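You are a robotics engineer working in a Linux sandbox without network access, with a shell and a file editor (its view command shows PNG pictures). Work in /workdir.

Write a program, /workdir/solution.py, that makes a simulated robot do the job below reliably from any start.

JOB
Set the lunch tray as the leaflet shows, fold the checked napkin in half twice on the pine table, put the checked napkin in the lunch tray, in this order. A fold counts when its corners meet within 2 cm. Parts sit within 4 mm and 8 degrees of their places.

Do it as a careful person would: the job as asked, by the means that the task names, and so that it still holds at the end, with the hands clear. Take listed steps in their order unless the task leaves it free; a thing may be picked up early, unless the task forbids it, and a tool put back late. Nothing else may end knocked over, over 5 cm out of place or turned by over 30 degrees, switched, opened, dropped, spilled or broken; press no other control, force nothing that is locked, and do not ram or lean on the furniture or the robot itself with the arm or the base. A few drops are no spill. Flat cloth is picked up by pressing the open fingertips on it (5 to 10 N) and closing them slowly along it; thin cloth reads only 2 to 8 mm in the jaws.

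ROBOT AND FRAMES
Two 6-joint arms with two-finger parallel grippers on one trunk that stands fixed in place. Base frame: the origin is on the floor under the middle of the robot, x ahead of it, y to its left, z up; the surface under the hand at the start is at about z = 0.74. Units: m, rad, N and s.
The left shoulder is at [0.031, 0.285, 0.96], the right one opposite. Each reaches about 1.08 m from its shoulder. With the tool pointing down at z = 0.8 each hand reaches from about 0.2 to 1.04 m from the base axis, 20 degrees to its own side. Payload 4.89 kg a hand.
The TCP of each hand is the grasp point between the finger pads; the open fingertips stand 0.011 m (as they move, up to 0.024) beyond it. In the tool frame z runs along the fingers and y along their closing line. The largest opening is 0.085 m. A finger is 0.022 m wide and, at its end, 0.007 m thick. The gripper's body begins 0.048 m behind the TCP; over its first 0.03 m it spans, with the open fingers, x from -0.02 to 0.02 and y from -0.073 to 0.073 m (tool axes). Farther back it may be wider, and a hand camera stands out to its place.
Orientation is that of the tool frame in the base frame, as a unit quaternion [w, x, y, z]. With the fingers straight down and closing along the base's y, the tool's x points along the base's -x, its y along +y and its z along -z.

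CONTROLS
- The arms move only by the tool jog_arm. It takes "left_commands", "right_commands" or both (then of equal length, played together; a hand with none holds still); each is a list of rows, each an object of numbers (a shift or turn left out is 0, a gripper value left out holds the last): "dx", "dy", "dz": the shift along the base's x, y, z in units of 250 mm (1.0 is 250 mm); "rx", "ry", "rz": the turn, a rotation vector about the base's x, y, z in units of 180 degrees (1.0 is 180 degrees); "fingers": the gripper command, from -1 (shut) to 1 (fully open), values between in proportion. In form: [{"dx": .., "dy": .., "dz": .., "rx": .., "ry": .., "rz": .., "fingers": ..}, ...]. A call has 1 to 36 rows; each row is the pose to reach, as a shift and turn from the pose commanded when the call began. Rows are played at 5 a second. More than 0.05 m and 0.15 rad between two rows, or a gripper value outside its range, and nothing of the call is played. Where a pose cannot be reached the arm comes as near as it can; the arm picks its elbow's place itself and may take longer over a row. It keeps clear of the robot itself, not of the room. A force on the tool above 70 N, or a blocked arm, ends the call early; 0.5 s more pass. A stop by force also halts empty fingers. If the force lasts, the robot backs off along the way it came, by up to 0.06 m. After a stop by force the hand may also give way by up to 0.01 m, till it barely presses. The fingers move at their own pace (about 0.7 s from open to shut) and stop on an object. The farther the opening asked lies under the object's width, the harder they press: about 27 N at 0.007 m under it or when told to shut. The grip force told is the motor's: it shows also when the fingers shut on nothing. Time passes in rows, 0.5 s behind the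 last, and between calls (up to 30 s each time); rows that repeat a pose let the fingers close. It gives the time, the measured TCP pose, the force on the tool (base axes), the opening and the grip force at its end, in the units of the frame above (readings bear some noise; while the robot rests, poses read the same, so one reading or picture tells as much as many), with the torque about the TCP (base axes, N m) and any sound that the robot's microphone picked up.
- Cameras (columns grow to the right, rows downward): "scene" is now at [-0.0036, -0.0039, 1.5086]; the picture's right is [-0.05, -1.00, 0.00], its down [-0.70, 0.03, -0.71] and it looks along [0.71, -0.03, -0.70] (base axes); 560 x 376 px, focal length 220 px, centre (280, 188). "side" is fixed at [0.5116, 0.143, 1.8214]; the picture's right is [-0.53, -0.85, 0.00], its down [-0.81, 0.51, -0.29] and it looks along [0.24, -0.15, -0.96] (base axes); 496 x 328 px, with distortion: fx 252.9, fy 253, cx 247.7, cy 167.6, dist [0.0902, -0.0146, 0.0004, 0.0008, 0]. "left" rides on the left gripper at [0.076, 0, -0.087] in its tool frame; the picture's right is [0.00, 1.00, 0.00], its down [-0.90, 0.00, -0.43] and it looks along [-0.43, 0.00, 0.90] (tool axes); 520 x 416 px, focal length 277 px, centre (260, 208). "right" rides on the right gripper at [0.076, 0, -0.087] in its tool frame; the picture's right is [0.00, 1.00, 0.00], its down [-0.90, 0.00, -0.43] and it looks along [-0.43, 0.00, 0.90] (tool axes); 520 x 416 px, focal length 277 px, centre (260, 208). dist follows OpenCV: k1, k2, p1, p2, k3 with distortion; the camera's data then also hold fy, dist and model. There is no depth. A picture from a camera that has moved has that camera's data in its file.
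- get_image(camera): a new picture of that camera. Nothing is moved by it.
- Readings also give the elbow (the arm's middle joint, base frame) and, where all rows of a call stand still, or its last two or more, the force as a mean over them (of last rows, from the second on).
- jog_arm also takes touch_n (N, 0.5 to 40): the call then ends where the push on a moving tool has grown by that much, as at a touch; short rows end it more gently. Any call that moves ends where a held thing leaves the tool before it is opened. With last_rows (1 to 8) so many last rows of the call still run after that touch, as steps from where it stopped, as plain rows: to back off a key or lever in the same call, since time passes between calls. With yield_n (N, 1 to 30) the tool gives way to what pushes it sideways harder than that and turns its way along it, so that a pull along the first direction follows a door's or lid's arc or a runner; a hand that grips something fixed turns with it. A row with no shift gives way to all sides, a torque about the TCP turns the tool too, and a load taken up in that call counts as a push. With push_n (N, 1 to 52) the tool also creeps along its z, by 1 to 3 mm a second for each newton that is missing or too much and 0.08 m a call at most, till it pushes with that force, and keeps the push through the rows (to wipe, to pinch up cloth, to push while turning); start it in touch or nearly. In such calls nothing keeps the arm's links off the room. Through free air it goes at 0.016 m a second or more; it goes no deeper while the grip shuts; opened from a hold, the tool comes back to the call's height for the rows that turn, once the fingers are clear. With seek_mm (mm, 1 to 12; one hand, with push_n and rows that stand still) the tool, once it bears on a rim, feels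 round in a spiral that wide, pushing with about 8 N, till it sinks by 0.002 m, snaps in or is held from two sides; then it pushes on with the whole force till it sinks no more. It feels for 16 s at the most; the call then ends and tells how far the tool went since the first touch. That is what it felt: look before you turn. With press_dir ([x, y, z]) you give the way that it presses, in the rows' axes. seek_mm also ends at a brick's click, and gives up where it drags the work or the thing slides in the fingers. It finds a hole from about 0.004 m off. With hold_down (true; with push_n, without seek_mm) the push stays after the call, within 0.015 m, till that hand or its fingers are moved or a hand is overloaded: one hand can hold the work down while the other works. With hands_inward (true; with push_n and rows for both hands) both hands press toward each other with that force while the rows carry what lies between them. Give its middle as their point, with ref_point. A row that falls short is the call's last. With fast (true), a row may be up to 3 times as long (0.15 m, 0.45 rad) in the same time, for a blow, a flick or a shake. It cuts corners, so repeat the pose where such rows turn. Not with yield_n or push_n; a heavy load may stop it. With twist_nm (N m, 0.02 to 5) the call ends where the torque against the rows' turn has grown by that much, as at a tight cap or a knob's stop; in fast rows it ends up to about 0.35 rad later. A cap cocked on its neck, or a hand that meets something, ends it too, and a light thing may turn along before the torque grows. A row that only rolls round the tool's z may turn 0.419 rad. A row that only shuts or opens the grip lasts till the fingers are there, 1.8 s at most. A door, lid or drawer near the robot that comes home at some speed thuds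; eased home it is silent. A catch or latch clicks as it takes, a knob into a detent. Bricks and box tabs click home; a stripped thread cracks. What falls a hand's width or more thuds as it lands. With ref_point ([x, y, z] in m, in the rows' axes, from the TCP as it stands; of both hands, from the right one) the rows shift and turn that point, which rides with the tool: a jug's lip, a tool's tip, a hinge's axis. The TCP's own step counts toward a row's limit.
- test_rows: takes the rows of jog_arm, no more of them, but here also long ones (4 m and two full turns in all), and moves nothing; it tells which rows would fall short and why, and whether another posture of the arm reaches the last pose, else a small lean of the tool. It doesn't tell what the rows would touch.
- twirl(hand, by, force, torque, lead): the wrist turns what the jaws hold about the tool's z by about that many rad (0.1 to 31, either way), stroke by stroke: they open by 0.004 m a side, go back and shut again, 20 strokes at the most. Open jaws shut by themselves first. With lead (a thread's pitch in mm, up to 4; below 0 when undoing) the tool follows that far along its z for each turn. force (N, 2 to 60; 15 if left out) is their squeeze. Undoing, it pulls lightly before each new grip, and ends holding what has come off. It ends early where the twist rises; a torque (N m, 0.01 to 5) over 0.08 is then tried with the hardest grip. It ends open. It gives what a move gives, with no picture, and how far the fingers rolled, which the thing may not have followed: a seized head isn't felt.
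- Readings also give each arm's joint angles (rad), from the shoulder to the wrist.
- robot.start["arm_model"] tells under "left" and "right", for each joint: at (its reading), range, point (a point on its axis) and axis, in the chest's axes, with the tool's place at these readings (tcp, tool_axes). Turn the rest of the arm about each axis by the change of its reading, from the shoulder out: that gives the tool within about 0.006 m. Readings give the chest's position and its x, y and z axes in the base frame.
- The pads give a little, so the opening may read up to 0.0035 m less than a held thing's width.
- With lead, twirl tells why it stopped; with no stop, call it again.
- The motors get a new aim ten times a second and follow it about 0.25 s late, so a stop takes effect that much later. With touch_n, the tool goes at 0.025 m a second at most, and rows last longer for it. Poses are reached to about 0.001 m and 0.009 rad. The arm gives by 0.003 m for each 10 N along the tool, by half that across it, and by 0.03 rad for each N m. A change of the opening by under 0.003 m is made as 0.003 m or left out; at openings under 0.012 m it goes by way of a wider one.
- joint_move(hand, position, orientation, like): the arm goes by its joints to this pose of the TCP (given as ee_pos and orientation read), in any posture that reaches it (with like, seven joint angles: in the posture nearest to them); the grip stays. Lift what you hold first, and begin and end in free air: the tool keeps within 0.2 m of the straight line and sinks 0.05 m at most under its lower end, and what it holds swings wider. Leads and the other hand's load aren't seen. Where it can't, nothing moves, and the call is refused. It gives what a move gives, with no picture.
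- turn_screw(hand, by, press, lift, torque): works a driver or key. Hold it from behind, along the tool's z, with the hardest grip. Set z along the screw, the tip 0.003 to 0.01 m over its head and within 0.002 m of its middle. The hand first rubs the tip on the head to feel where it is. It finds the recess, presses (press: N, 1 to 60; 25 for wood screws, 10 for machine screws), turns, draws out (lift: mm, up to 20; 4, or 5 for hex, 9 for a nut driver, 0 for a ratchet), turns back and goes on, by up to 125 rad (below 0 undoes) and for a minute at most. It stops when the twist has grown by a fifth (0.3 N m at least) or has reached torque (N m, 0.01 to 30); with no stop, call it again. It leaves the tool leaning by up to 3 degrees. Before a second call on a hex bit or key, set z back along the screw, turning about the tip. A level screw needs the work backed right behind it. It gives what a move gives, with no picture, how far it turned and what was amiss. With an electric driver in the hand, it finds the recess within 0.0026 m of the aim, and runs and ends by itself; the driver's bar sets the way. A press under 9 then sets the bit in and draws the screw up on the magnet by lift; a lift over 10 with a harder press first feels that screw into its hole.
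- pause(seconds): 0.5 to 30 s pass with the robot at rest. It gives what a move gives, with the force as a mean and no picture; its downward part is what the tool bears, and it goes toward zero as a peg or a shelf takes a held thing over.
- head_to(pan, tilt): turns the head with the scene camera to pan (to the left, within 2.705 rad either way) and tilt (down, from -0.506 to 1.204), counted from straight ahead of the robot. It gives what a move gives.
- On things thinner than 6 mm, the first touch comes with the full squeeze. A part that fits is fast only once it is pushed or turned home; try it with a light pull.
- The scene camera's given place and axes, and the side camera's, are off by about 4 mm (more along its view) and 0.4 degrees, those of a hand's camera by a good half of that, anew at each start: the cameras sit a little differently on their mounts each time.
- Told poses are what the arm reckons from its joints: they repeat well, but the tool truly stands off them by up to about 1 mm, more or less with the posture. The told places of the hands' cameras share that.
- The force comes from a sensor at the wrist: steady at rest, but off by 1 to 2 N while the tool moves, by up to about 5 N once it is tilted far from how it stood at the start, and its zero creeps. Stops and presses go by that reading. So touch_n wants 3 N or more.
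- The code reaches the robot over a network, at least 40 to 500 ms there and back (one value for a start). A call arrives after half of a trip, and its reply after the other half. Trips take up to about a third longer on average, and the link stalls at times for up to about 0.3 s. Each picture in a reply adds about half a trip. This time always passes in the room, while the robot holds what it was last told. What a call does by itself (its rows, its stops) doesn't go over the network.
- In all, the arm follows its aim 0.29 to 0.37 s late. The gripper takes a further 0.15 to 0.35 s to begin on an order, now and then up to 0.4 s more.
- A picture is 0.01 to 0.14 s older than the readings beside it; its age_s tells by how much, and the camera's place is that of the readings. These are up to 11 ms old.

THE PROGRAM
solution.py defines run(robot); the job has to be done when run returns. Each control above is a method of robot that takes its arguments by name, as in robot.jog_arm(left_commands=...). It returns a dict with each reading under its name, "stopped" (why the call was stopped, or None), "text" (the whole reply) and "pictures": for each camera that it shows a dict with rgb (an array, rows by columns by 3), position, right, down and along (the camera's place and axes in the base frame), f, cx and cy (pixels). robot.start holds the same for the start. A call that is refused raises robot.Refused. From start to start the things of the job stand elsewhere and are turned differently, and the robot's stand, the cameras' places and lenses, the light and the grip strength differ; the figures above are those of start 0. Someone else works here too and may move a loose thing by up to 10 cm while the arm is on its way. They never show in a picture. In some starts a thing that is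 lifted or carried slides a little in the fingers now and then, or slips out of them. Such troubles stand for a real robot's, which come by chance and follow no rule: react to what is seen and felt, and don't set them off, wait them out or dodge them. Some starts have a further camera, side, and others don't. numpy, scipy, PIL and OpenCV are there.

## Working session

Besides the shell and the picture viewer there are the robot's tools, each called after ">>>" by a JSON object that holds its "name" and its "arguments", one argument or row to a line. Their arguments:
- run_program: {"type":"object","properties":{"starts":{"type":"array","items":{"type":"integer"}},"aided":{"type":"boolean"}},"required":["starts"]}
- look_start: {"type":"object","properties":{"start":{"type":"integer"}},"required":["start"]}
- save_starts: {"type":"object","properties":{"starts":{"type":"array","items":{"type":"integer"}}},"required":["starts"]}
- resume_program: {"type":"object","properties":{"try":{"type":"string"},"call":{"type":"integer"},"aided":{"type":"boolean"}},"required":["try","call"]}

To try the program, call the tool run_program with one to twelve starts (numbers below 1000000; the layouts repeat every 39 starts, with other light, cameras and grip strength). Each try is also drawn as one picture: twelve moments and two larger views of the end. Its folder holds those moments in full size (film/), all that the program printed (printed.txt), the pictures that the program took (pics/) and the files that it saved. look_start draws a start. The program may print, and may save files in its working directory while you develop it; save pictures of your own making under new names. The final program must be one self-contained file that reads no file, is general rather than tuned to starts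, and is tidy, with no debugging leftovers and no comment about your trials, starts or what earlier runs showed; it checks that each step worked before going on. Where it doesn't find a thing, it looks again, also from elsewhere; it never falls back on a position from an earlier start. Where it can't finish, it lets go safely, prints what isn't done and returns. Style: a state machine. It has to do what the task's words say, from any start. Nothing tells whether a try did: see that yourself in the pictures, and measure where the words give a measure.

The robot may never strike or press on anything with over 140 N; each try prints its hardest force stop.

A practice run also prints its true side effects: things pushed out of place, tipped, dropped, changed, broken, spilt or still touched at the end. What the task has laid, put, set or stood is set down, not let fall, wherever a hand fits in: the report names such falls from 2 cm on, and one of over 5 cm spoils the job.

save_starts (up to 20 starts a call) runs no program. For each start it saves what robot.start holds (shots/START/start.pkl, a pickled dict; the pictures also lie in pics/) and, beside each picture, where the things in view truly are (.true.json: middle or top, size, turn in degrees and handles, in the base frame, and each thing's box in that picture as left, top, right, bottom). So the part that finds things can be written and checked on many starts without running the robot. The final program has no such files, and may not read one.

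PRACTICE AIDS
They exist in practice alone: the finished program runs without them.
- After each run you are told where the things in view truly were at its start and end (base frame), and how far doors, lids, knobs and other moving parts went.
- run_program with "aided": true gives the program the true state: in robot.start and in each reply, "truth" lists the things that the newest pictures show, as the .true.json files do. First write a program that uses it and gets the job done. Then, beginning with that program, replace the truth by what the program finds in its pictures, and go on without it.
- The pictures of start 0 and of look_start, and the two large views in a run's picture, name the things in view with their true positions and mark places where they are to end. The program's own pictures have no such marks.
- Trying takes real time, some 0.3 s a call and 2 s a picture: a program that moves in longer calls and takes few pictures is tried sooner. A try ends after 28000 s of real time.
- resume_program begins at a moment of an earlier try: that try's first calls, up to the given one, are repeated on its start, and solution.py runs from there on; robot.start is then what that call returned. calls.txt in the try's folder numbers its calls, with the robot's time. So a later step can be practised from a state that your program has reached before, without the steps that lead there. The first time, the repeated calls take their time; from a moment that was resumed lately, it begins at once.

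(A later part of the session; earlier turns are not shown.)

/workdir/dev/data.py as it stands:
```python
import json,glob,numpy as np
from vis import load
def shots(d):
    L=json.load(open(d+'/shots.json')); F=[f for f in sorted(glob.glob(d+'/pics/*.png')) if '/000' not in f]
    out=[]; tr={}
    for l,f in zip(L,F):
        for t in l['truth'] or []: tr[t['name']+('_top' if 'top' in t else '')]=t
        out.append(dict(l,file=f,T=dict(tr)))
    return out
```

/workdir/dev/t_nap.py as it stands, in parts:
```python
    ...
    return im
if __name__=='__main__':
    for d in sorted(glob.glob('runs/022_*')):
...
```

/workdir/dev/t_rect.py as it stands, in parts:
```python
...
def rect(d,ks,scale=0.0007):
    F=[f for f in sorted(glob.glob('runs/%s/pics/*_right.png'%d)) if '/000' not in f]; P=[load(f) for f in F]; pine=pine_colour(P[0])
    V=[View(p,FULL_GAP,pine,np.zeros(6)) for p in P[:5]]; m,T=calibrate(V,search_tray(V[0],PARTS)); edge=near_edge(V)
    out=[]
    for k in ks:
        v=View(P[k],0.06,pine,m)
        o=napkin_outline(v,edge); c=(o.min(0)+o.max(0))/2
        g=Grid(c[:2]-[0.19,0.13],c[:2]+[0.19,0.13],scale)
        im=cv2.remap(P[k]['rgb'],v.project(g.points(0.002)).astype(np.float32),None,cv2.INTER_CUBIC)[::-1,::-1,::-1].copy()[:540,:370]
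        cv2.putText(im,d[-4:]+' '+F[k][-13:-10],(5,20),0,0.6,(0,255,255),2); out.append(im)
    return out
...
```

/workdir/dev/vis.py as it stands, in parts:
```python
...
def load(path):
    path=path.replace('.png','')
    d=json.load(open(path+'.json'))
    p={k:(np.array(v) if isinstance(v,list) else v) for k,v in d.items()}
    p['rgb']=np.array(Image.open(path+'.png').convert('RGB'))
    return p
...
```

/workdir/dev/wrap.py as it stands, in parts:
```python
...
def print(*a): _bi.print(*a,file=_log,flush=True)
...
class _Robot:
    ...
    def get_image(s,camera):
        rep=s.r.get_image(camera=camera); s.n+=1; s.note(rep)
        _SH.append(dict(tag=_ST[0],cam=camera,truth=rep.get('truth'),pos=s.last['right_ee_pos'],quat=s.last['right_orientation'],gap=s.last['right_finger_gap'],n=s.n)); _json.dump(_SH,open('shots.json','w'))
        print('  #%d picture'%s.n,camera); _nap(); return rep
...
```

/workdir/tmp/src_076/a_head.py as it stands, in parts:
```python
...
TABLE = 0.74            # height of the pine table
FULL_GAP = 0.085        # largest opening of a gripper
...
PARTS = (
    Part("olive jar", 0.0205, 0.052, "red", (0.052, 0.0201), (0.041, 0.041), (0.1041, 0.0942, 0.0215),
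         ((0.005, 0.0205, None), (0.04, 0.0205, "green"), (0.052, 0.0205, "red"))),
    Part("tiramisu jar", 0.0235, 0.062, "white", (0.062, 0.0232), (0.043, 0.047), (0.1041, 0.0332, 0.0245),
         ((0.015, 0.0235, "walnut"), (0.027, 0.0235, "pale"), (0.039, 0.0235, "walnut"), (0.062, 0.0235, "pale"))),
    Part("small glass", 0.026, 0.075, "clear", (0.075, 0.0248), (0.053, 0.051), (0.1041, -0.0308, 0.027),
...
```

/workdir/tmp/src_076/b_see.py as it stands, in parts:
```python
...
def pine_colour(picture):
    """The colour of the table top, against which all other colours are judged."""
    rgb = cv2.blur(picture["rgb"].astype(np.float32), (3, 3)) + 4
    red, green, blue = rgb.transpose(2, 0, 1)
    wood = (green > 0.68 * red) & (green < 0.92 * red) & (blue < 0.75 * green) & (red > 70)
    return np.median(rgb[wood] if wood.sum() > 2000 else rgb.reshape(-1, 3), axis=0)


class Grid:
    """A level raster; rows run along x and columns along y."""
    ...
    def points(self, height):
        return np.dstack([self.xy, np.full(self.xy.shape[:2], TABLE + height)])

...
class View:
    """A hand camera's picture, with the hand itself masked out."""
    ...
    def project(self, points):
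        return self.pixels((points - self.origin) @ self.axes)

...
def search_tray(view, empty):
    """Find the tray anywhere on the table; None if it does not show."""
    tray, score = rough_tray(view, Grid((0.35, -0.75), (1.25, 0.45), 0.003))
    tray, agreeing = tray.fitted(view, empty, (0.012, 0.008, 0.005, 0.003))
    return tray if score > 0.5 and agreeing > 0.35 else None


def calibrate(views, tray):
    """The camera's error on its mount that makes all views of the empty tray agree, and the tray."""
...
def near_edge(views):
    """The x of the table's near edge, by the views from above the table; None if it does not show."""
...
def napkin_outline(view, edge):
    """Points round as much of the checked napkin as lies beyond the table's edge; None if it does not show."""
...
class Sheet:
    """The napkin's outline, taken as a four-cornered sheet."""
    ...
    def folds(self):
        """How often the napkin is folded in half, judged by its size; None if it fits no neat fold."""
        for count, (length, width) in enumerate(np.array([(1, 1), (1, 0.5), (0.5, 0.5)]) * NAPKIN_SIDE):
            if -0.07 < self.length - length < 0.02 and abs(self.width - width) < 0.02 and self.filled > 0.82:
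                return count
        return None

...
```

View /workdir/tmp/v1.png

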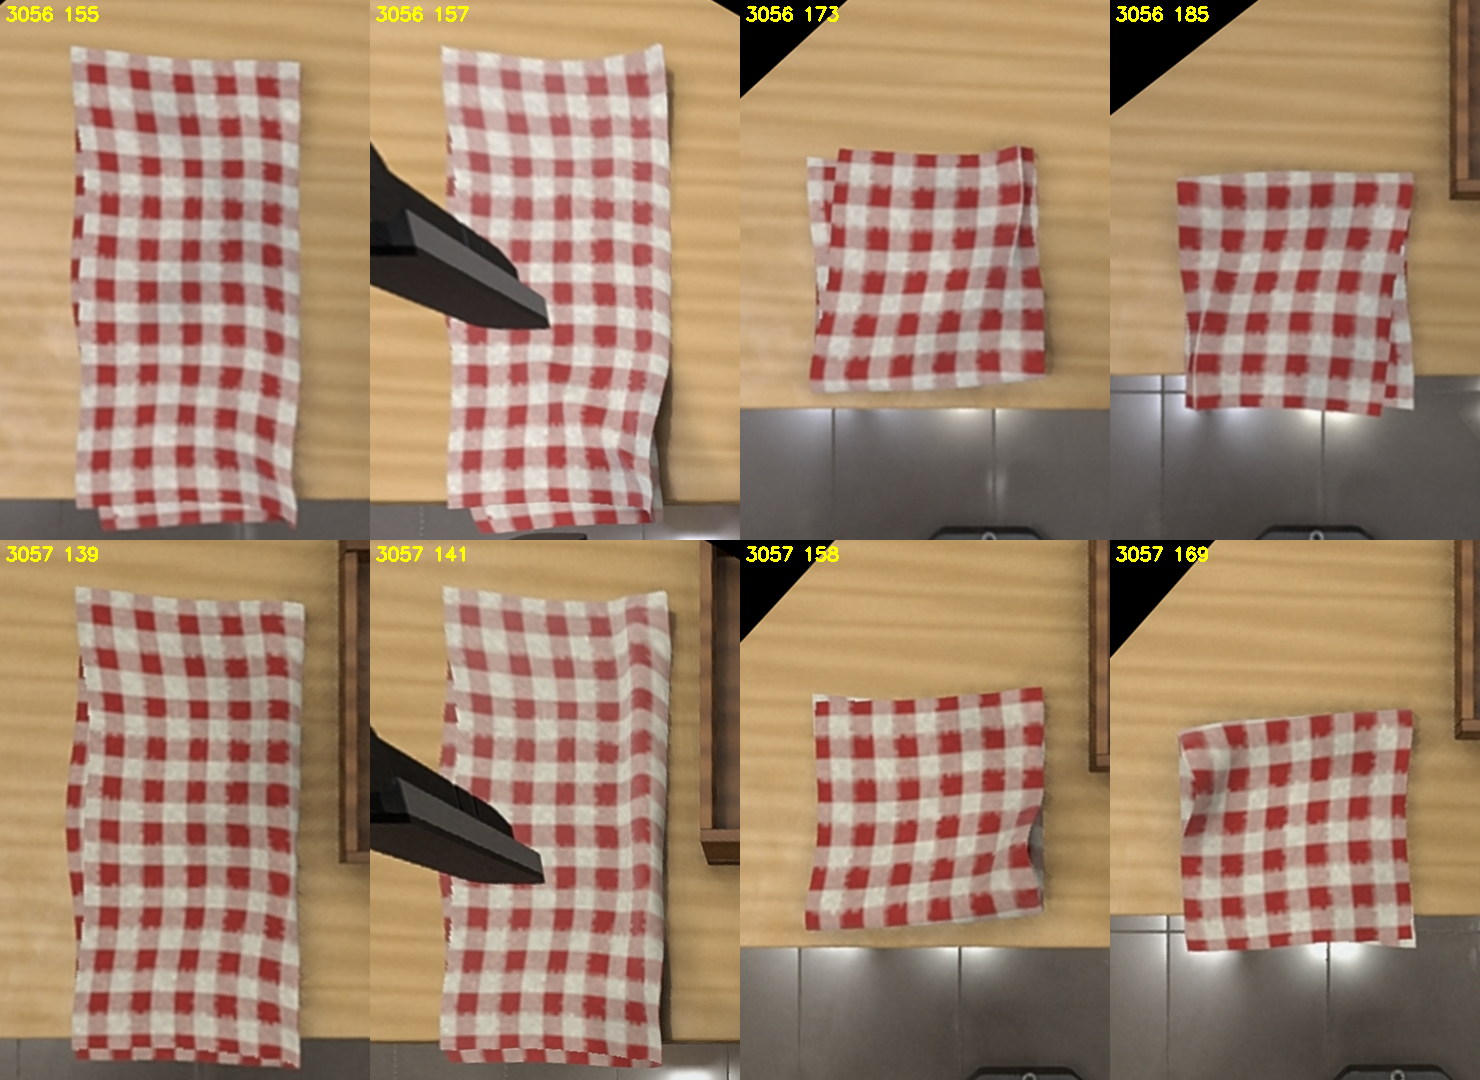

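```bash
cd /workdir && cat > dev/t_rect2.py <<'E'
import sys; sys.path.insert(0,'dev')
from t_nap import *
def prep(d):
    F=[f for f in sorted(glob.glob('runs/%s/pics/*_right.png'%d)) if '/000' not in f]; P=[load(f) for f in F]; pine=pine_colour(P[0])
    V=[View(p,FULL_GAP,pine,np.zeros(6)) for p in P[:5]]; m,T=calibrate(V,search_tray(V[0],PARTS)); edge=near_edge(V)
    return F,P,pine,m,edge
def rect(d,ks,scale=0.001):
    F,P,pine,m,edge=prep(d)
    out=[]
    o=napkin_outline(View(P[-13],0.06,pine,m),edge); c=(o.min(0)+o.max(0))/2; S=Sheet(o); print(d,S.centre*1000,S.yaw,S.length,S.width)
    for k in ks:
        v=View(P[k],0.06,pine,m)
        g=Grid(c[:2]-[0.23,0.23],c[:2]+[0.23,0.23],scale)
        im=cv2.remap(P[k]['rgb'],v.project(g.points(0.002)).astype(np.float32),None,cv2.INTER_CUBIC)[::-1,::-1,::-1].copy()[:455,:455]
        cv2.putText(im,d[-4:]+' '+F[k][-13:-10],(5,20),0,0.6,(0,255,255),2); out.append(im)
    return out
if __name__=='__main__':
    ks=eval(sys.argv[1])
    rows=[np.hstack(rect(d,ks)) for d in sys.argv[2:]]
    cv2.imwrite('tmp/v1.png',np.vstack(rows))
E
python3 dev/t_rect2.py "(0,-13,-12)" 076_start3056 076_start3057
```

```text
076_start3056 [776.6 125.1 740. ] 0.16013497079103214 0.32079847658647304 0.3194989926364223
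076_start3057 [806.7 285.5 740. ] -0.21361124745900123 0.32043811374529785 0.3196548339199023
```

View /workdir/tmp/v1.png

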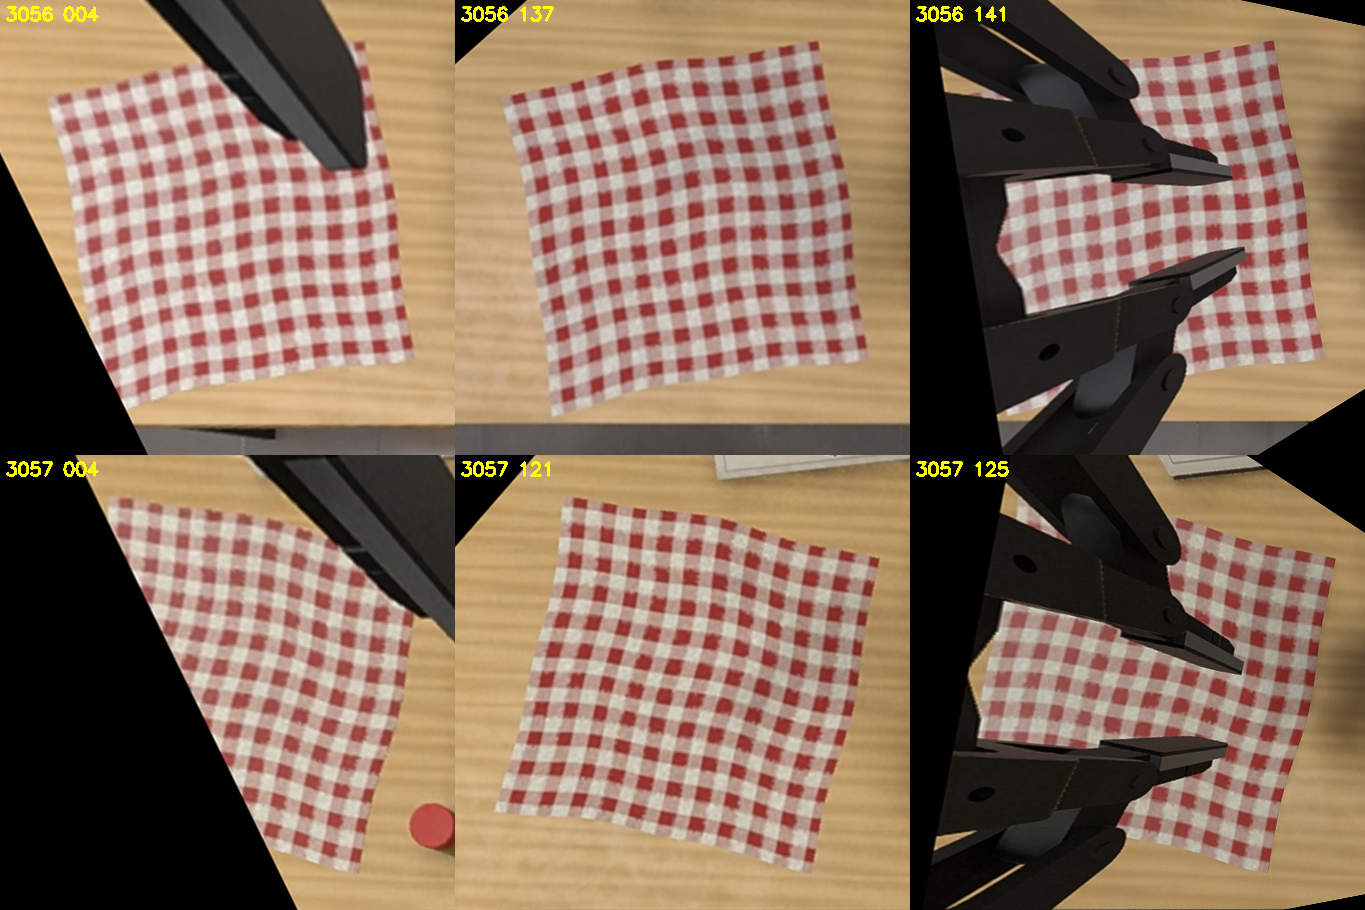

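```bash
cd /workdir && cat dev/wrap.py; cat dev/ids.py | cut -c1-300 | head -20; ls dev; cat runs/076_start3056/calls.txt | sed -n 105,128p; ls runs/076_start3056
```

```text
# ---- development logging
import json as _json, traceback as _tb, builtins as _bi
np.set_printoptions(precision=4,suppress=True,linewidth=200)
_log=open('log.txt','w')
def print(*a): _bi.print(*a,file=_log,flush=True)
_SH=[]; TRUTH={}; TUNE={}
class _Robot:
    def __init__(s,r): s.r=r; s.start=r.start; s.Refused=r.Refused; s.last=r.start; s.n=0; s.note(r.start)
    def note(s,rep):
        for t in rep.get('truth') or []: TRUTH[t['name']+('_top' if 'top' in t else '')]=t
    def jog_arm(s,**k):
        rep=s.last=s.r.jog_arm(**k); s.n+=1
        snd=[l for l in rep['text'].split('\n') if 'sound' in l or 'heard' in l]
        print('  #%d t%.0f'%(s.n,rep['t']),*['%s%d %s F%s g%.4f'%(h[0],len(k[h+'_commands']),rep[h+'_ee_pos'],rep[h+'_wrist_force'],rep[h+'_finger_gap']) for h in HANDS if h+'_commands' in k],{a:b for a,b in k.items() if 'comm' not in a} or '',('STOP '+rep['stopped'][:90]) if rep['stopped'] else '',*snd); s.note(rep); _nap()
        return rep
    def get_image(s,camera):
        rep=s.r.get_image(camera=camera); s.n+=1; s.note(rep)
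        _SH.append(dict(tag=_ST[0],cam=camera,truth=rep.get('truth'),pos=s.last['right_ee_pos'],quat=s.last['right_orientation'],gap=s.last['right_finger_gap'],n=s.n)); _json.dump(_SH,open('shots.json','w'))
        print('  #%d picture'%s.n,camera); _nap(); return rep
    def __getattr__(s,n):
        def f(**k): s.n+=1; return getattr(s.r,n)(**k)
        return f
_ST=['']; _LN=[None]
def _nap(tag='      nap',force=False):
    if not ('NAPKIN' in _ST[0] or 'FOLD' in _ST[0]) or 'checked napkin' not in TRUTH: return
    C=np.array(TRUTH['checked napkin']['own_corners']); e=TRUTH['pine table_top']['top'][0]-0.36
    if not force and _LN[0] is not None and np.abs(C-_LN[0]).max()<0.0015: return
    _LN[0]=C
    print(tag,' '.join('(%d %d %d)'%tuple(np.round(1000*(c-[e,0,0.74]))) for c in C),'spread %.0f'%(1000*max(np.linalg.norm(p-q) for p in C for q in C)))
import pickle as _pk, base64 as _b64
_KEPT=[]; _RESUME=None
def _plain(v):
    if isinstance(v,(Tray,Sheet)): return ('OBJ',type(v).__name__,v.__dict__)
    if isinstance(v,Part): return ('PART',v.name)
    if isinstance(v,dict): return {_plain(k):_plain(x) for k,x in v.items()}
    if isinstance(v,list): return [_plain(x) for x in v]
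    return v
def _unplain(v):
    if isinstance(v,tuple) and v and isinstance(v[0],str):
        if v[0]=='OBJ': o=object.__new__(globals()[v[1]]); o.__dict__.update(v[2]); return o
        if v[0]=='PART': return next(p for p in PARTS if p.name==v[1])
    if isinstance(v,dict): return {_unplain(k):_unplain(x) for k,x in v.items()}
    if isinstance(v,list): return [_unplain(x) for x in v]
    return v
def _keep(job,n):
    _KEPT.append(dict(n=job.robot.n,state=n,aim=job.arms.aim.copy(),truth=dict(TRUTH),tune=dict(TUNE),job={k:_plain(v) for k,v in job.__dict__.items() if k not in ('robot','arms','visits')}))
    _pk.dump(_KEPT,open('kept.pkl','wb'))
_survey=Job.survey
def _resumed(self):
    if not _RESUME: return _survey(self)
    k=_pk.loads(_b64.b64decode(_RESUME)); self.__dict__.update(_unplain(k['job'])); self.arms.aim=k['aim']; self.robot.n=k['n']
    for a,b in k['truth'].items(): TRUTH.setdefault(a,b)
    for a,b in k['tune'].items(): TUNE.setdefault(a,b)
    return State[k['state']]
Job.survey=_resumed
def _state(n,f):
    def g(self):
        _ST[0]=n+' '+(self.part.name if self.part else ''); print('STATE',_ST[0]); _keep(self,n); r=f(self); _nap('RESULT '+n,True); return r
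    return g
for _s in State:
    if hasattr(Job,_s.name.lower()): setattr(Job,_s.name.lower(),_state(_s.name,getattr(Job,_s.name.lower())))
def _short(v):
    if isinstance(v,Tray): return 'Tray(%s %.4f)'%(v.centre[:2],v.yaw)
    if isinstance(v,Sheet): return 'Sheet(%s L%.4f W%.4f yaw%.3f fill%.2f)'%((v.corners[:,:2]*1000).round().astype(int).tolist(),v.length,v.width,v.yaw,v.filled)
    if isinstance(v,(tuple,list)): return ' '.join(map(_short,v))
    if isinstance(v,(float,np.floating)): return '%.4f'%v
    return getattr(v,'name',None) or str(v).replace('\n','')
def _spy(f):
    def g(*a,**k):
        r=f(*a,**k); print('   ',f.__name__,_short(r)); return r
    return g
for _n in ('measure_part','search_part','calibrate','search_tray','search_fallen','near_edge','far_end'):
    if _n in globals(): globals()[_n]=_spy(globals()[_n])
Tray.fitted=_spy(Tray.fitted); Job.held_foot=_spy(Job.held_foot); Sheet.still_there=_spy(Sheet.still_there); Job.in_pocket=_spy(Job.in_pocket)
_play=Arms.play
def _play2(self,paths,*a,**k):
    r=_play(self,paths,*a,**k)
    if not r and not self.reading['stopped']: print('   SHORT',*[(h,self.measured(h)-p[-1]) for h,p in paths.items()],[l for l in self.reading['text'].split('\n') if len(l)>70])
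    return r
Arms.play=_play2
_sn=Job.sight_napkin
def _sn2(self,*a):
    r=_sn(self,*a); print('    sheet',_short(self.sheet),self.sheet.folds()); return r
Job.sight_napkin=_sn2
_run=run; VARIANTS={}; IDS={}
def run(robot):
    TUNE.update(VARIANTS.get(IDS.get(tuple(robot.start['left_ee_pos'])),{})); print('TUNE',TUNE)
    try: _run(_Robot(robot))
    except Exception: print('CRASH',_tb.format_exc())
    print('END')
IDS={(0.6318, 0.1608, 1.0149): 0, (0.6042, 0.248, 1.0512): 1, (0.6224, 0.2472, 1.0882): 2, (0.5561, 0.2114, 1.0092): 3, (0.5623, 0.3537, 0.9954): 4, (0.5461, 0.1269, 1.0615): 5, (0.6382, 0.0688, 0.9837): 6, (0.6961, 0.3056, 1.017): 7, (0.5317, 0.1765, 1.0679): 8, (0.5776, 0.1806, 1.0479): 9, (0.5993
base0.py
base1.py
cl.py
cl2.py
clothonly.py
data.py
drop.py
ed.py
exp10.py
exp11.py
exp12.py
exp13.py
exp14.py
exp15.py
exp16.py
exp17.py
exp18.py
exp19.py
exp2.py
exp20.py
exp21.py
exp22.py
exp23.py
exp24.py
exp25.py
exp26.py
exp27.py
exp28.py
exp29.py
exp3.py
exp4.py
exp5.py
exp6.py
exp7.py
exp8.py
exp9.py
fail.py
flat.py
hem.py
ids.py
it1.py
it2.py
judge.py
kin.py
leftcam.py
mont.py
pinch.py
pm.py
r.sh
rel.py
res.sh
resume.py
show.py
t_bot.py
t_cal.py
t_carry.py
t_edge.py
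t_force.py
t_geo.py
t_held.py
t_hov.py
t_inp.py
t_leaf.py
t_ly0.py
t_ly1.py
t_ly10.py
t_ly11.py
t_ly12.py
t_ly13.py
t_ly14.py
t_ly15.py
t_ly16.py
t_ly17.py
t_ly2.py
t_ly3.py
t_ly4.py
t_ly5.py
t_ly6.py
t_ly7.py
t_ly8.py
t_ly9.py
t_mar.py
t_mar2.py
t_meas.py
t_nap.py
t_part.py
t_pin.py
t_reach.py
t_rect.py
t_rect2.py
t_sheet.py
t_slide.py
t_still.py
t_tray.py
t_wall.py
top.py
vis.py
wall.py
wrap.py
105 192.9 s jog_arm
106 194.6 s jog_arm
107 196.0 s jog_arm
108 196.1 s get_image
109 198.4 s jog_arm
110 198.5 s get_image
111 199.5 s jog_arm
112 202.4 s jog_arm
113 202.5 s get_image
114 210.5 s jog_arm
115 211.4 s jog_arm
116 211.5 s get_image
117 215.4 s jog_arm
118 216.9 s jog_arm
119 225.2 s jog_arm
120 232.7 s jog_arm
121 238.2 s jog_arm
122 240.0 s jog_arm
123 241.7 s jog_arm
124 243.3 s jog_arm
125 248.0 s jog_arm
126 253.5 s jog_arm
127 253.5 s get_image
128 261.6 s jog_arm
calls.txt
film
film.png
pics
printed.txt
solution.py
```

```bash
cd /workdir && cat dev/clothonly.py; cat dev/resume.py; cat dev/res.sh; cat dev/pinch.py | head -40; python3 - <<'E'
import sys; sys.path.insert(0,'dev')
from t_nap import *
from t_rect2 import prep
import glob
ims=[]
for d in sorted(glob.glob('runs/069_*')+glob.glob('runs/070_*')+glob.glob('runs/071_*')+glob.glob('runs/076_*')):
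    d=d[5:]
    if d.endswith('3048'): continue
    F,P,pine,m,edge=prep(d)
    for k in range(-16,-6):
        p=P[k]
        if abs(p['position'][2]-TABLE-0.46)<0.01:
            v=View(p,FULL_GAP,pine,m); o=napkin_outline(v,edge)
            if o is None: continue
            S=Sheet(o)
            if S.folds()!=1: continue
            c=np.array([edge+0.02,S.near[1]]); g=Grid(c-[0.05,0.1],c+[0.05,0.1],0.0008)
            im=cv2.remap(p['rgb'],v.project(g.points(0.002)).astype(np.float32),None,cv2.INTER_CUBIC)[::-1,::-1,::-1].copy()[:124,:248]
            cv2.putText(im,d[-4:],(2,14),0,0.5,(255,0,0),2); ims.append(im); break
while len(ims)%6: ims.append(ims[0]*0)
cv2.imwrite('tmp/v1.png',np.vstack([np.hstack(ims[i:i+6]) for i in range(0,len(ims),6)]))
E
```

```text
def _skip(self):
    self.part=None; return State.FIND_NAPKIN
Job.next_part=_skip
Job.locate_parts=lambda self,views,parts: []
Job.check_tray=lambda self: State.DONE
import sys,pickle,base64
K=[k for k in pickle.load(open(sys.argv[1]+'/kept.pkl','rb')) if k['state']==sys.argv[2]][int(sys.argv[3]) if len(sys.argv)>3 else -1]
open('tmp/resume.py','w').write('_RESUME=%r\n'%base64.b64encode(pickle.dumps(K)))
print('call',K['n'])
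for d in runs/$1_*; do echo "== $d $(grep -h TUNE $d/log.txt | cut -c6-)"; sed -n '/STATE FIND_NAP/,$p;/STATE .*_FOLD/,$p;/STATE CARRY/,$p' $d/log.txt | uniq | grep -hE "${2:-RESULT (FIRST|SECOND|CARRY)|Not fin|CRASH|Error|STOP|push_n.: 7| l11 .* r11}" | sed -E 's/F?\[[^]]*\]//g; s/\{.push.*//' | awk '/^  #/ && !/STOP/ {printf "%s %s | ", $4, $6; next} {print}' | cut -c1-${3:-170}; done
import sys,re,glob,json,numpy as np
np.set_printoptions(precision=1,suppress=True,linewidth=200)
def naps(l): return np.array([list(map(float,t.split())) for t in re.findall(r'\(([-\d ]+)\)',l)])
for d in sorted(sum((glob.glob('runs/%s_*'%r) for r in sys.argv[1:]),[])):
    L=open(d+'/log.txt').read().split('\n'); sh=json.load(open(d+'/shots.json'))
    E=[t for s in sh for t in s['truth'] or [] if t['name']=='pine table' and 'top' in t][0]['top'][0]-0.36
    C=None
    for i,l in enumerate(L):
        if 'RESULT FIND_NAP' in l: C=naps(l)
        if "'push_n': 7" in l and C is not None:
            p=[np.array(eval(x))[:2]*1000-[E*1000,0] for x in re.findall(r'[lr]\d+ (\[[^]]*\])',l)]
            g=re.findall(r'g(0\.\d+)',l); F=re.findall(r'F(\[[^]]*\])',l)
            ml,mr=(C[0]+C[3])[:2]/2,(C[1]+C[2])[:2]/2
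            u=(C[3]+C[2]-C[0]-C[1])[:2]; u/=np.linalg.norm(u); v=np.array([-u[1],u[0]])
            after=naps(L[i+1]) if 'nap' in L[i+1] else C
            R=[naps(x) for x in L[i:] if 'RESULT FIRST' in x]
            s='%s %-22s L(%5.1f %5.1f) R(%5.1f %5.1f) g%s pull%s'%(d[5:].ljust(12),L[0][5:],(p[0]-ml)@u,(p[0]-ml)@v,(p[1]-mr)@u,(p[1]-mr)@v,[x[-2:] for x in g],((after-C)[:,:2]@u).round().astype(int))
            if R: R=R[0]; s+=' 0-3%s 1-2%s'%((R[0]-R[3])[:2].astype(int),(R[1]-R[2])[:2].astype(int))
            print(s)
```

View /workdir/tmp/v1.png

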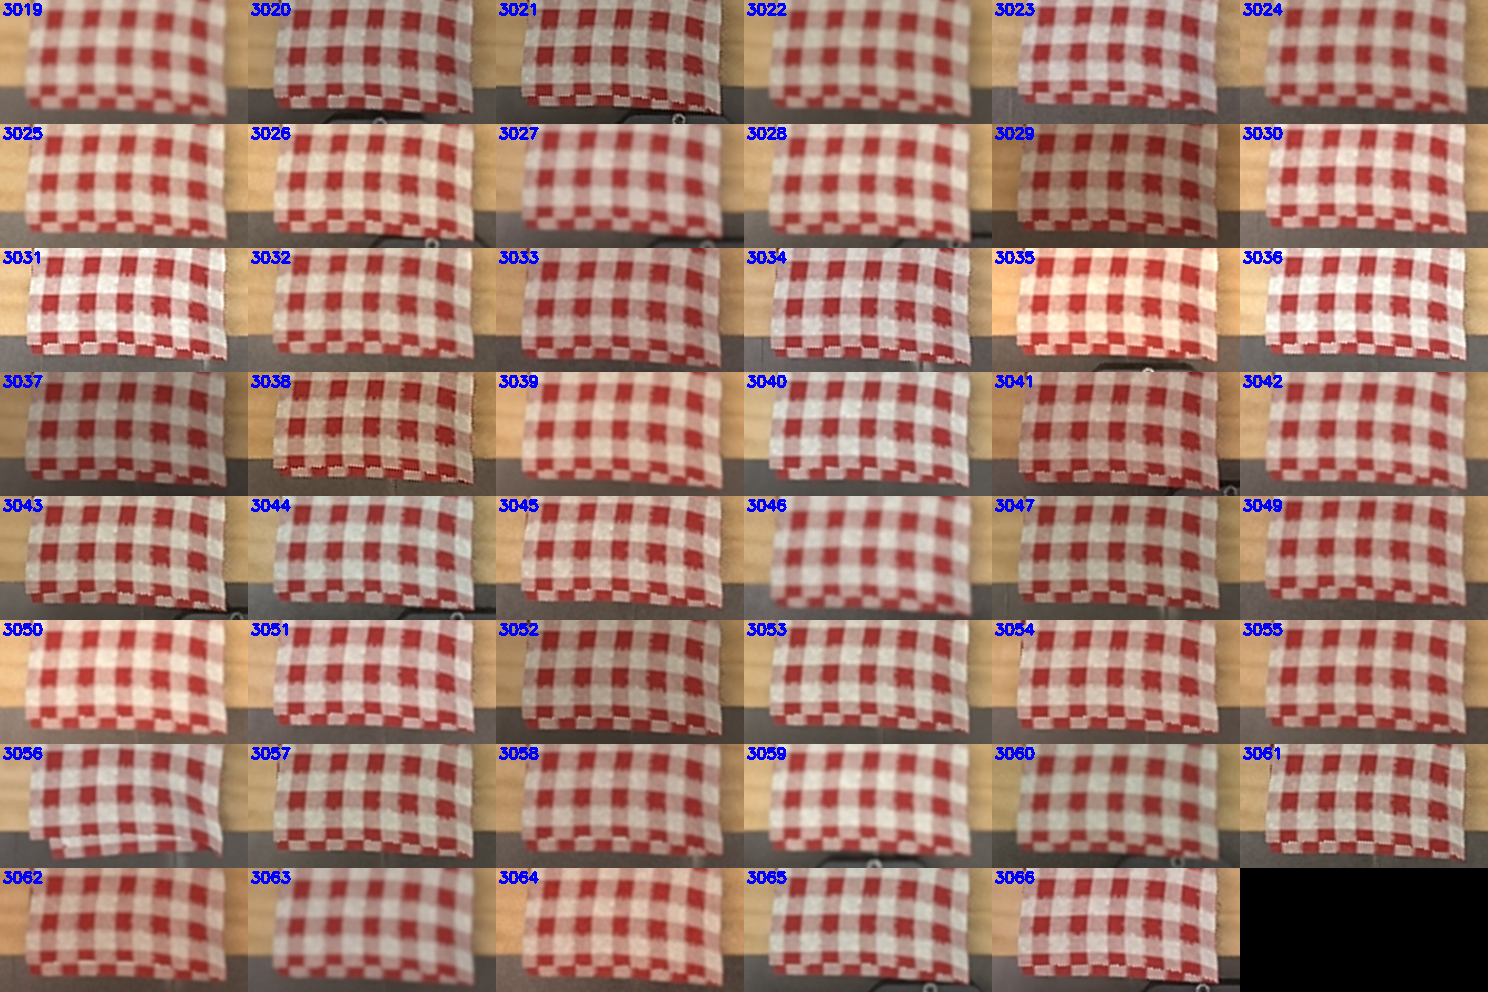

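```bash
cd /workdir && cat > dev/peek.py <<'E'
import numpy as np
def run(robot):
    s=robot.start
    print({k:s[k] for k in s if k.endswith(('ee_pos','gap','force')) or k=='t'})
    for cam in ('right','left','scene'):
        r=robot.get_image(camera=cam)
        for t in r.get('truth') or []:
            if 'napkin' in t['name']: print(cam,t['own_corners'])
E
cp dev/peek.py solution.py
```

```text
(no output)
```

>>> {"name": "resume_program", "arguments": {
  "try": "076_start3056",
  "call": 121,
  "aided": true
}}

```text
start 3056: the program ran to its end; ended at 239 s after 3 calls; force stops 0; side effects: lunch napkin is still touched; picture: runs/077_start3056/film.png
truly, at the start (base frame, m): olive jar middle [0.643, -0.15, 0.766], turned -24.0 degrees; tiramisu jar middle [0.734, -0.526, 0.771], turned -43.0 degrees; small glass middle [0.682, -0.435, 0.777], turned 12.0 degrees; lemonade bottle middle [0.861, -0.543, 0.809], turned 162.0 degrees; salt cellar middle [0.969, -0.422, 0.768], turned 113.0 degrees; pepper pot middle [0.9, -0.42, 0.768], turned 61.0 degrees; checked napkin middle [0.784, 0.124, 0.74], its own corners [[0.59, 0.259, 0.741], [0.648, -0.059, 0.741], [0.967, -0.007, 0.741], [0.909, 0.311, 0.741]], 100% lying open; pine table top [0.942, -0.02, 0.74], turned -90.0 degrees; lunch tray top [0.813, -0.223, 0.746], turned -90.0 degrees
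truly, at the end (base frame, m): olive jar middle [0.949, -0.15, 0.772], turned -17.0 degrees; tiramisu jar middle [0.949, -0.212, 0.777], turned 29.0 degrees; small glass middle [0.949, -0.276, 0.783], turned 79.0 degrees; lemonade bottle middle [0.949, -0.337, 0.815], turned 177.0 degrees; salt cellar middle [0.85, -0.35, 0.774], turned 88.0 degrees; pepper pot middle [0.769, -0.349, 0.774], turned 15.0 degrees; checked napkin middle [0.727, 0.068, 0.742], its own corners [[0.9, 0.15, 0.741], [0.576, 0.144, 0.741], [0.559, 0.127, 0.734], [0.881, 0.145, 0.741]], 51% lying open; pine table top [0.942, -0.02, 0.74], turned -90.0 degrees; lunch tray top [0.813, -0.223, 0.746], turned -90.0 degrees; leaflet middle [1.125, -0.029, 0.873], turned -86.0 degrees; lunch tray middle [0.844, -0.245, 0.754], turned -90.0 degrees
{'t': 238.2, 'left_ee_pos': [0.873, -0.0009, 0.7702], 'left_wrist_force': [-1.2, -0.2, 0.8], 'left_finger_gap': 0.0024, 'left_grip_force': 4.9, 'right_ee_pos': [0.5803, -0.0027, 0.7709], 'right_wrist_force': [0.8, 0.8, 1.5], 'right_finger_gap': 0.0024, 'right_grip_force': 5.5}
right [[0.9, 0.15, 0.741], [0.576, 0.144, 0.741], [0.559, 0.127, 0.734], [0.881, 0.145, 0.741]]
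left [[0.9, 0.15, 0.741], [0.576, 0.144, 0.741], [0.559, 0.127, 0.734], [0.881, 0.145, 0.741]]
scene [[0.9, 0.15, 0.741], [0.576, 0.144, 0.741], [0.559, 0.127, 0.734], [0.881, 0.145, 0.741]]
```

```bash
cd /workdir && ls runs/077_start3056/pics runs/077_start3056/film; python3 - <<'E'
import cv2,glob,numpy as np
F=sorted(glob.glob('runs/077_start3056/pics/*.png'))
ims=[cv2.imread(f) for f in F[-3:]]; print(F[-3:])
ims=[cv2.resize(i,(int(i.shape[1]*416/i.shape[0]),416)) for i in ims]
cv2.imwrite('tmp/v1.png',np.hstack(ims))
E
grep -h -A14 "STATE FIRST_FOLD" runs/06[0-8]_*/log.txt | cut -c1-210 | head -64
```

```text
runs/077_start3056/film:
00_0s.png
01_33s.png
02_46s.png
03_66s.png
04_84s.png
05_100s.png
06_123s.png
07_141s.png
08_166s.png
09_198s.png
10_225s.png
11_239s.png

runs/077_start3056/pics:
150_right.json
150_right.png
151_left.json
151_left.png
152_scene.json
152_scene.png
['runs/077_start3056/pics/150_right.png', 'runs/077_start3056/pics/151_left.png', 'runs/077_start3056/pics/152_scene.png']
STATE FIRST_FOLD 
  #26 t74 r36 [0.766, 0.1269, 0.8956] F[0.7, -0.1, 0.4] g0.0353  
  #27 t75 r2 [0.7661, 0.1265, 0.8651] F[0.5, -0.4, 0.4] g0.0353  
  #28 picture right
    still_there True
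  #29 t80 l15 [0.7594, 0.4228, 0.8652] F[-0.2, -0.3, -0.2] g0.0353  
  #30 t82 l4 [0.7587, 0.423, 0.7694] F[-0.2, -0.1, -0.4] g0.0353 r4 [0.7661, 0.1265, 0.7699] F[0.4, 0.2, 0.3] g0.0353  
  #31 t85 l12 [0.7595, 0.4228, 0.7656] F[-1.8, 0.0, 7.5] g0.0019 r12 [0.7665, 0.1271, 0.7656] F[1.3, -0.3, 8.4] g0.0019 {'push_n': 7, 'press_dir': [0, 0, -1]} 
      nap (33 436 1) (40 112 1) (330 113 1) (321 436 1) spread 439
  #32 t94 l35 [0.896, 0.3213, 0.9399] F[-1.6, -0.1, -0.8] g0.0019 r35 [0.5978, 0.318, 0.9392] F[1.1, 0.0, 0.2] g0.0019  
      nap (331 326 29) (13 335 30) (5 322 26) (318 317 30) spread 326
  #33 t99 l23 [0.88, 0.1196, 0.7704] F[-1.3, -0.7, -1.5] g0.0019 r23 [0.5843, 0.1194, 0.7704] F[1.2, -0.1, 0.9] g0.0019  
      nap (317 272 2) (-6 272 2) (-14 271 -4) (308 264 1) spread 331
  #34 t101 l3 [0.88, 0.1196, 0.7705] F[-0.4, -0.6, -1.5] g0.0247 r3 [0.5844, 0.1195, 0.7705] F[0.5, -0.1, 0.9] g0.0247  
  #35 t103 l5 [0.8801, 0.1195, 0.8003] F[-0.6, -1.1, -1.4] g0.0247 r5 [0.5844, 0.1194, 0.8001] F[0.3, -0.3, 0.7] g0.0247  
--
STATE FIRST_FOLD 
  #26 t71 r36 [0.8156, 0.0245, 0.8954] F[-0.2, -0.1, 0.0] g0.0353  
  #27 t72 r2 [0.8161, 0.0246, 0.8651] F[-0.6, -0.2, 0.5] g0.0353  
  #28 picture right
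    still_there True
  #29 t77 l15 [0.8097, 0.3201, 0.865] F[-0.2, -0.5, 0.2] g0.0353  
  #30 t78 l4 [0.8094, 0.3203, 0.7696] F[-0.2, -0.3, 0.1] g0.0353 r4 [0.8164, 0.0245, 0.7705] F[-0.3, -0.8, 0.1] g0.0353  
  #31 t83 l12 [0.8103, 0.3201, 0.7654] F[0.4, 0.1, 7.2] g0.0019 r12 [0.8166, 0.025, 0.765] F[0.3, -0.4, 7.2] g0.0019 {'push_n': 7, 'press_dir': [0, 0, -1]} 
      nap (34 336 1) (40 12 1) (331 14 1) (321 337 1) spread 438
  #32 t92 l36 [0.9442, 0.299, 0.9397] F[-0.8, 0.0, -0.6] g0.0019 r36 [0.6477, 0.2946, 0.9411] F[1.5, -1.2, 0.0] g0.0019  
      nap (334 300 30) (14 310 33) (7 299 28) (322 291 29) spread 327
  #33 t97 l23 [0.9263, 0.098, 0.7709] F[-1.6, -0.7, -0.8] g0.0019 r23 [0.6339, 0.0974, 0.7696] F[2.7, -2.1, 0.8] g0.0019  
      nap (321 247 2) (-2 250 2) (-11 247 -1) (310 242 1) spread 332
  #34 t99 l3 [0.9271, 0.0982, 0.771] F[-0.6, -0.5, -0.5] g0.0248 r3 [0.6336, 0.0973, 0.7697] F[1.1, -1.7, 0.0] g0.0248  
      nap (323 248 2) (-1 249 2) (-11 246 0) (311 242 1) spread 334
--
STATE FIRST_FOLD 
  #26 t67 r36 [0.8181, -0.0235, 0.865] F[1.0, 0.5, -0.5] g0.0356  
  #27 t68 r1 [0.8182, -0.0235, 0.8651] F[0.7, 0.3, -0.5] g0.0356  
  #28 picture right
    still_there True
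  #29 t72 l15 [0.81, 0.2721, 0.865] F[-0.6, 0.4, 0.3] g0.0352  
  #30 t74 l4 [0.8101, 0.2722, 0.7696] F[-0.3, 0.4, 0.3] g0.0352 r4 [0.8177, -0.0234, 0.7701] F[0.2, 0.6, -0.5] g0.0356  
  #31 t82 l12 [0.8104, 0.2721, 0.7662] F[0.8, 0.1, 5.8] g0.0032 r12 [0.8182, -0.0231, 0.7644] F[-0.3, -0.7, 6.8] g0.0028 {'push_n': 7, 'press_dir': [0, 0, -1]} 
      nap (33 286 1) (42 -35 1) (332 -35 1) (322 289 1) spread 439
  #32 t90 l35 [0.9451, 0.2899, 0.9402] F[-0.8, 0.3, 0.0] g0.0020 r35 [0.6472, 0.2867, 0.9391] F[1.9, 0.0, -0.2] g0.0020  
      nap (334 289 30) (15 302 32) (5 290 27) (323 281 29) spread 329
  #33 t95 l23 [0.9259, 0.0899, 0.7708] F[-0.4, 0.5, -0.4] g0.0020 r23 [0.6346, 0.0892, 0.7705] F[1.7, -0.2, -0.5] g0.0020  
      nap (321 240 2) (-2 241 2) (-12 240 -1) (311 235 1) spread 333
  #34 t97 l3 [0.9265, 0.0899, 0.7704] F[-0.8, 0.6, 0.1] g0.0248 r3 [0.6344, 0.0887, 0.7703] F[1.7, 0.0, -0.2] g0.0252  
  #35 t99 l5 [0.9268, 0.0901, 0.8004] F[-0.5, 0.0, -0.2] g0.0252 r5 [0.6345, 0.0887, 0.8003] F[0.9, 0.4, -0.8] g0.0252  
--
STATE FIRST_FOLD 
  #26 t63 r36 [0.7682, 0.1168, 0.8954] F[0.6, 0.4, -0.6] g0.0349  
  #27 t64 r2 [0.7683, 0.1168, 0.865] F[-0.2, 0.8, -0.3] g0.0349  
  #28 picture right
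    still_there True
  #29 t68 l15 [0.7589, 0.4129, 0.8652] F[0.0, 0.2, 0.4] g0.0349  
  #30 t69 l4 [0.7583, 0.413, 0.7696] F[0.1, 0.0, 0.6] g0.0349 r4 [0.7682, 0.1167, 0.7697] F[-0.1, 0.3, -0.4] g0.0349  
  #31 t78 l12 [0.759, 0.413, 0.7653] F[-1.0, 0.1, 6.7] g0.0022 r12 [0.7682, 0.1173, 0.7655] F[0.8, -0.2, 6.4] g0.0032 {'push_n': 7, 'press_dir': [0, 0, -1]} 
      nap (32 421 1) (44 97 1) (333 102 1) (320 425 1) spread 439
  #32 t86 l35 [0.898, 0.3117, 0.94] F[-0.5, 0.7, -0.1] g0.0022 r35 [0.601, 0.3092, 0.9394] F[-0.2, 0.2, -0.6] g0.0022  
      nap (331 317 29) (9 325 30) (0 304 27) (322 309 30) spread 331
  #33 t92 l23 [0.8824, 0.1102, 0.771] F[-0.1, 0.7, 0.1] g0.0022 r23 [0.5861, 0.1106, 0.7703] F[0.3, 0.5, -1.0] g0.0022  
      nap (317 262 2) (-7 263 2) (-15 261 -4) (307 255 1) spread 332
  #34 t93 l3 [0.8824, 0.1103, 0.771] F[0.2, 0.3, 0.0] g0.0248 r3 [0.5861, 0.1107, 0.7702] F[-0.8, 0.6, -1.1] g0.0252  
  #35 t95 l5 [0.8825, 0.1102, 0.801] F[0.0, -0.1, -0.2] g0.0248 r5 [0.5857, 0.1107, 0.8003] F[-1.1, 0.2, -1.2] g0.0248  
--
```

View /workdir/tmp/v1.png

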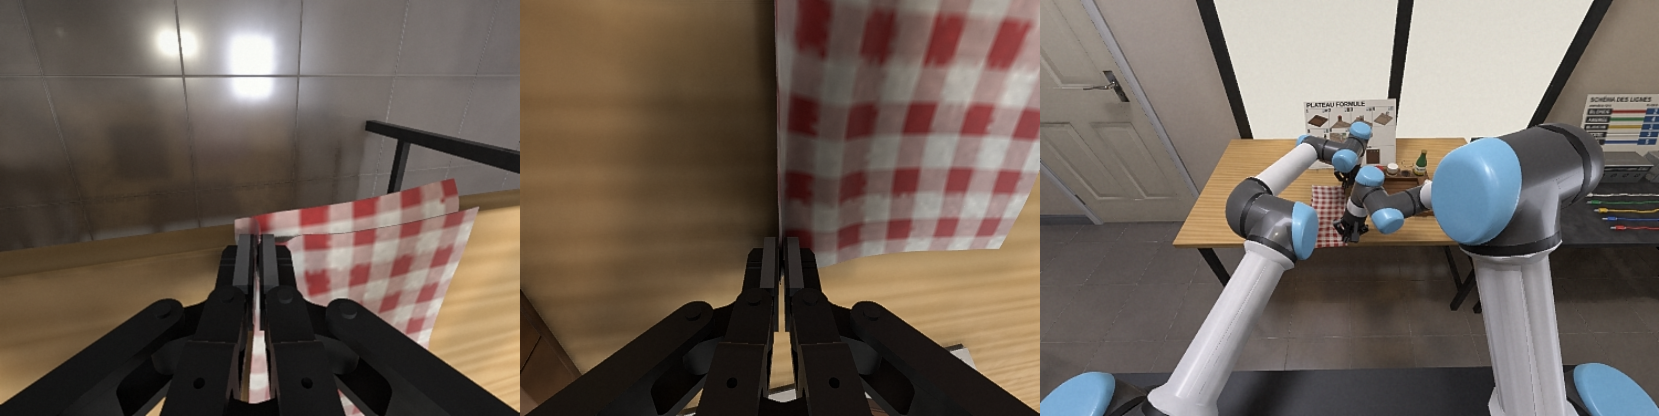

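>>> {"name": "resume_program", "arguments": {
  "try": "076_start3056",
  "call": 119,
  "aided": true
}}

```text
start 3056: the program ran to its end; ended at 226 s after 3 calls; force stops 0; side effects: lunch napkin is still touched; picture: runs/078_start3056/film.png
truly, at the start (base frame, m): olive jar middle [0.643, -0.15, 0.766], turned -24.0 degrees; tiramisu jar middle [0.734, -0.526, 0.771], turned -43.0 degrees; small glass middle [0.682, -0.435, 0.777], turned 12.0 degrees; lemonade bottle middle [0.861, -0.543, 0.809], turned 162.0 degrees; salt cellar middle [0.969, -0.422, 0.768], turned 113.0 degrees; pepper pot middle [0.9, -0.42, 0.768], turned 61.0 degrees; checked napkin middle [0.784, 0.124, 0.74], its own corners [[0.59, 0.259, 0.741], [0.648, -0.059, 0.741], [0.967, -0.007, 0.741], [0.909, 0.311, 0.741]], 100% lying open; pine table top [0.942, -0.02, 0.74], turned -90.0 degrees; lunch tray top [0.813, -0.223, 0.746], turned -90.0 degrees
truly, at the end (base frame, m): olive jar middle [0.949, -0.15, 0.772], turned -17.0 degrees; tiramisu jar middle [0.949, -0.212, 0.777], turned 29.0 degrees; small glass middle [0.949, -0.276, 0.783], turned 79.0 degrees; lemonade bottle middle [0.949, -0.337, 0.815], turned 177.0 degrees; salt cellar middle [0.85, -0.35, 0.774], turned 88.0 degrees; pepper pot middle [0.769, -0.349, 0.774], turned 15.0 degrees; checked napkin middle [0.782, 0.123, 0.741], its own corners [[0.607, 0.263, 0.741], [0.663, -0.056, 0.741], [0.948, -0.012, 0.741], [0.891, 0.306, 0.741]], 93% lying open; pine table top [0.942, -0.02, 0.74], turned -90.0 degrees; lunch tray top [0.813, -0.223, 0.746], turned -90.0 degrees; lunch tray middle [0.844, -0.245, 0.754], turned -90.0 degrees; leaflet middle [1.125, -0.029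, 0.873], turned -86.0 degrees
{'t': 225.2, 'left_ee_pos': [0.7511, 0.268, 0.765], 'left_wrist_force': [-1.3, -2.4, 8.2], 'left_mean force': [-0.72, -1.67, 6.76], 'left_finger_gap': 0.0024, 'left_grip_force': 5.0, 'right_ee_pos': [0.8027, -0.0218, 0.7651], 'right_wrist_force': [-0.2, 2.1, 6.3], 'right_mean force': [-0.51, 1.66, 6.64], 'right_finger_gap': 0.0024, 'right_grip_force': 5.0}
right [[0.607, 0.263, 0.741], [0.663, -0.056, 0.741], [0.948, -0.012, 0.741], [0.891, 0.306, 0.741]]
left [[0.607, 0.263, 0.741], [0.663, -0.056, 0.741], [0.948, -0.012, 0.741], [0.891, 0.306, 0.741]]
scene [[0.607, 0.263, 0.741], [0.663, -0.056, 0.741], [0.948, -0.012, 0.741], [0.891, 0.306, 0.741]]
```

>>> {"name": "resume_program", "arguments": {
  "try": "076_start3056",
  "call": 120,
  "aided": true
}}

```text
start 3056: the program ran to its end; ended at 233 s after 3 calls; force stops 0; side effects: lunch napkin is still touched; picture: runs/079_start3056/film.png
truly, at the start (base frame, m): olive jar middle [0.643, -0.15, 0.766], turned -24.0 degrees; tiramisu jar middle [0.734, -0.526, 0.771], turned -43.0 degrees; small glass middle [0.682, -0.435, 0.777], turned 12.0 degrees; lemonade bottle middle [0.861, -0.543, 0.809], turned 162.0 degrees; salt cellar middle [0.969, -0.422, 0.768], turned 113.0 degrees; pepper pot middle [0.9, -0.42, 0.768], turned 61.0 degrees; checked napkin middle [0.784, 0.124, 0.74], its own corners [[0.59, 0.259, 0.741], [0.648, -0.059, 0.741], [0.967, -0.007, 0.741], [0.909, 0.311, 0.741]], 100% lying open; pine table top [0.942, -0.02, 0.74], turned -90.0 degrees; lunch tray top [0.813, -0.223, 0.746], turned -90.0 degrees
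truly, at the end (base frame, m): olive jar middle [0.949, -0.15, 0.772], turned -17.0 degrees; tiramisu jar middle [0.949, -0.212, 0.777], turned 29.0 degrees; small glass middle [0.949, -0.276, 0.783], turned 79.0 degrees; lemonade bottle middle [0.949, -0.337, 0.815], turned 177.0 degrees; salt cellar middle [0.85, -0.35, 0.774], turned 88.0 degrees; pepper pot middle [0.769, -0.349, 0.774], turned 15.0 degrees; checked napkin middle [0.748, 0.197, 0.847], its own corners [[0.92, 0.209, 0.769], [0.597, 0.21, 0.775], [0.582, 0.194, 0.773], [0.902, 0.186, 0.771]], 10% lying open; pine table top [0.942, -0.02, 0.74], turned -90.0 degrees; lunch tray top [0.813, -0.223, 0.746], turned -90.0 degrees; leaflet middle [1.125, -0.029, 0.873], turned -86.0 degrees
{'t': 232.7, 'left_ee_pos': [0.8954, 0.1989, 0.94], 'left_wrist_force': [-1.8, 0.3, 0.1], 'left_finger_gap': 0.0024, 'left_grip_force': 4.8, 'right_ee_pos': [0.5995, 0.1976, 0.9392], 'right_wrist_force': [0.6, 0.1, -0.7], 'right_finger_gap': 0.0024, 'right_grip_force': 4.9}
right [[0.92, 0.209, 0.769], [0.598, 0.196, 0.775], [0.582, 0.185, 0.773], [0.903, 0.196, 0.77]]
left [[0.92, 0.206, 0.769], [0.597, 0.202, 0.775], [0.582, 0.194, 0.773], [0.903, 0.194, 0.77]]
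scene [[0.92, 0.208, 0.769], [0.597, 0.208, 0.775], [0.582, 0.197, 0.773], [0.903, 0.189, 0.771]]
```

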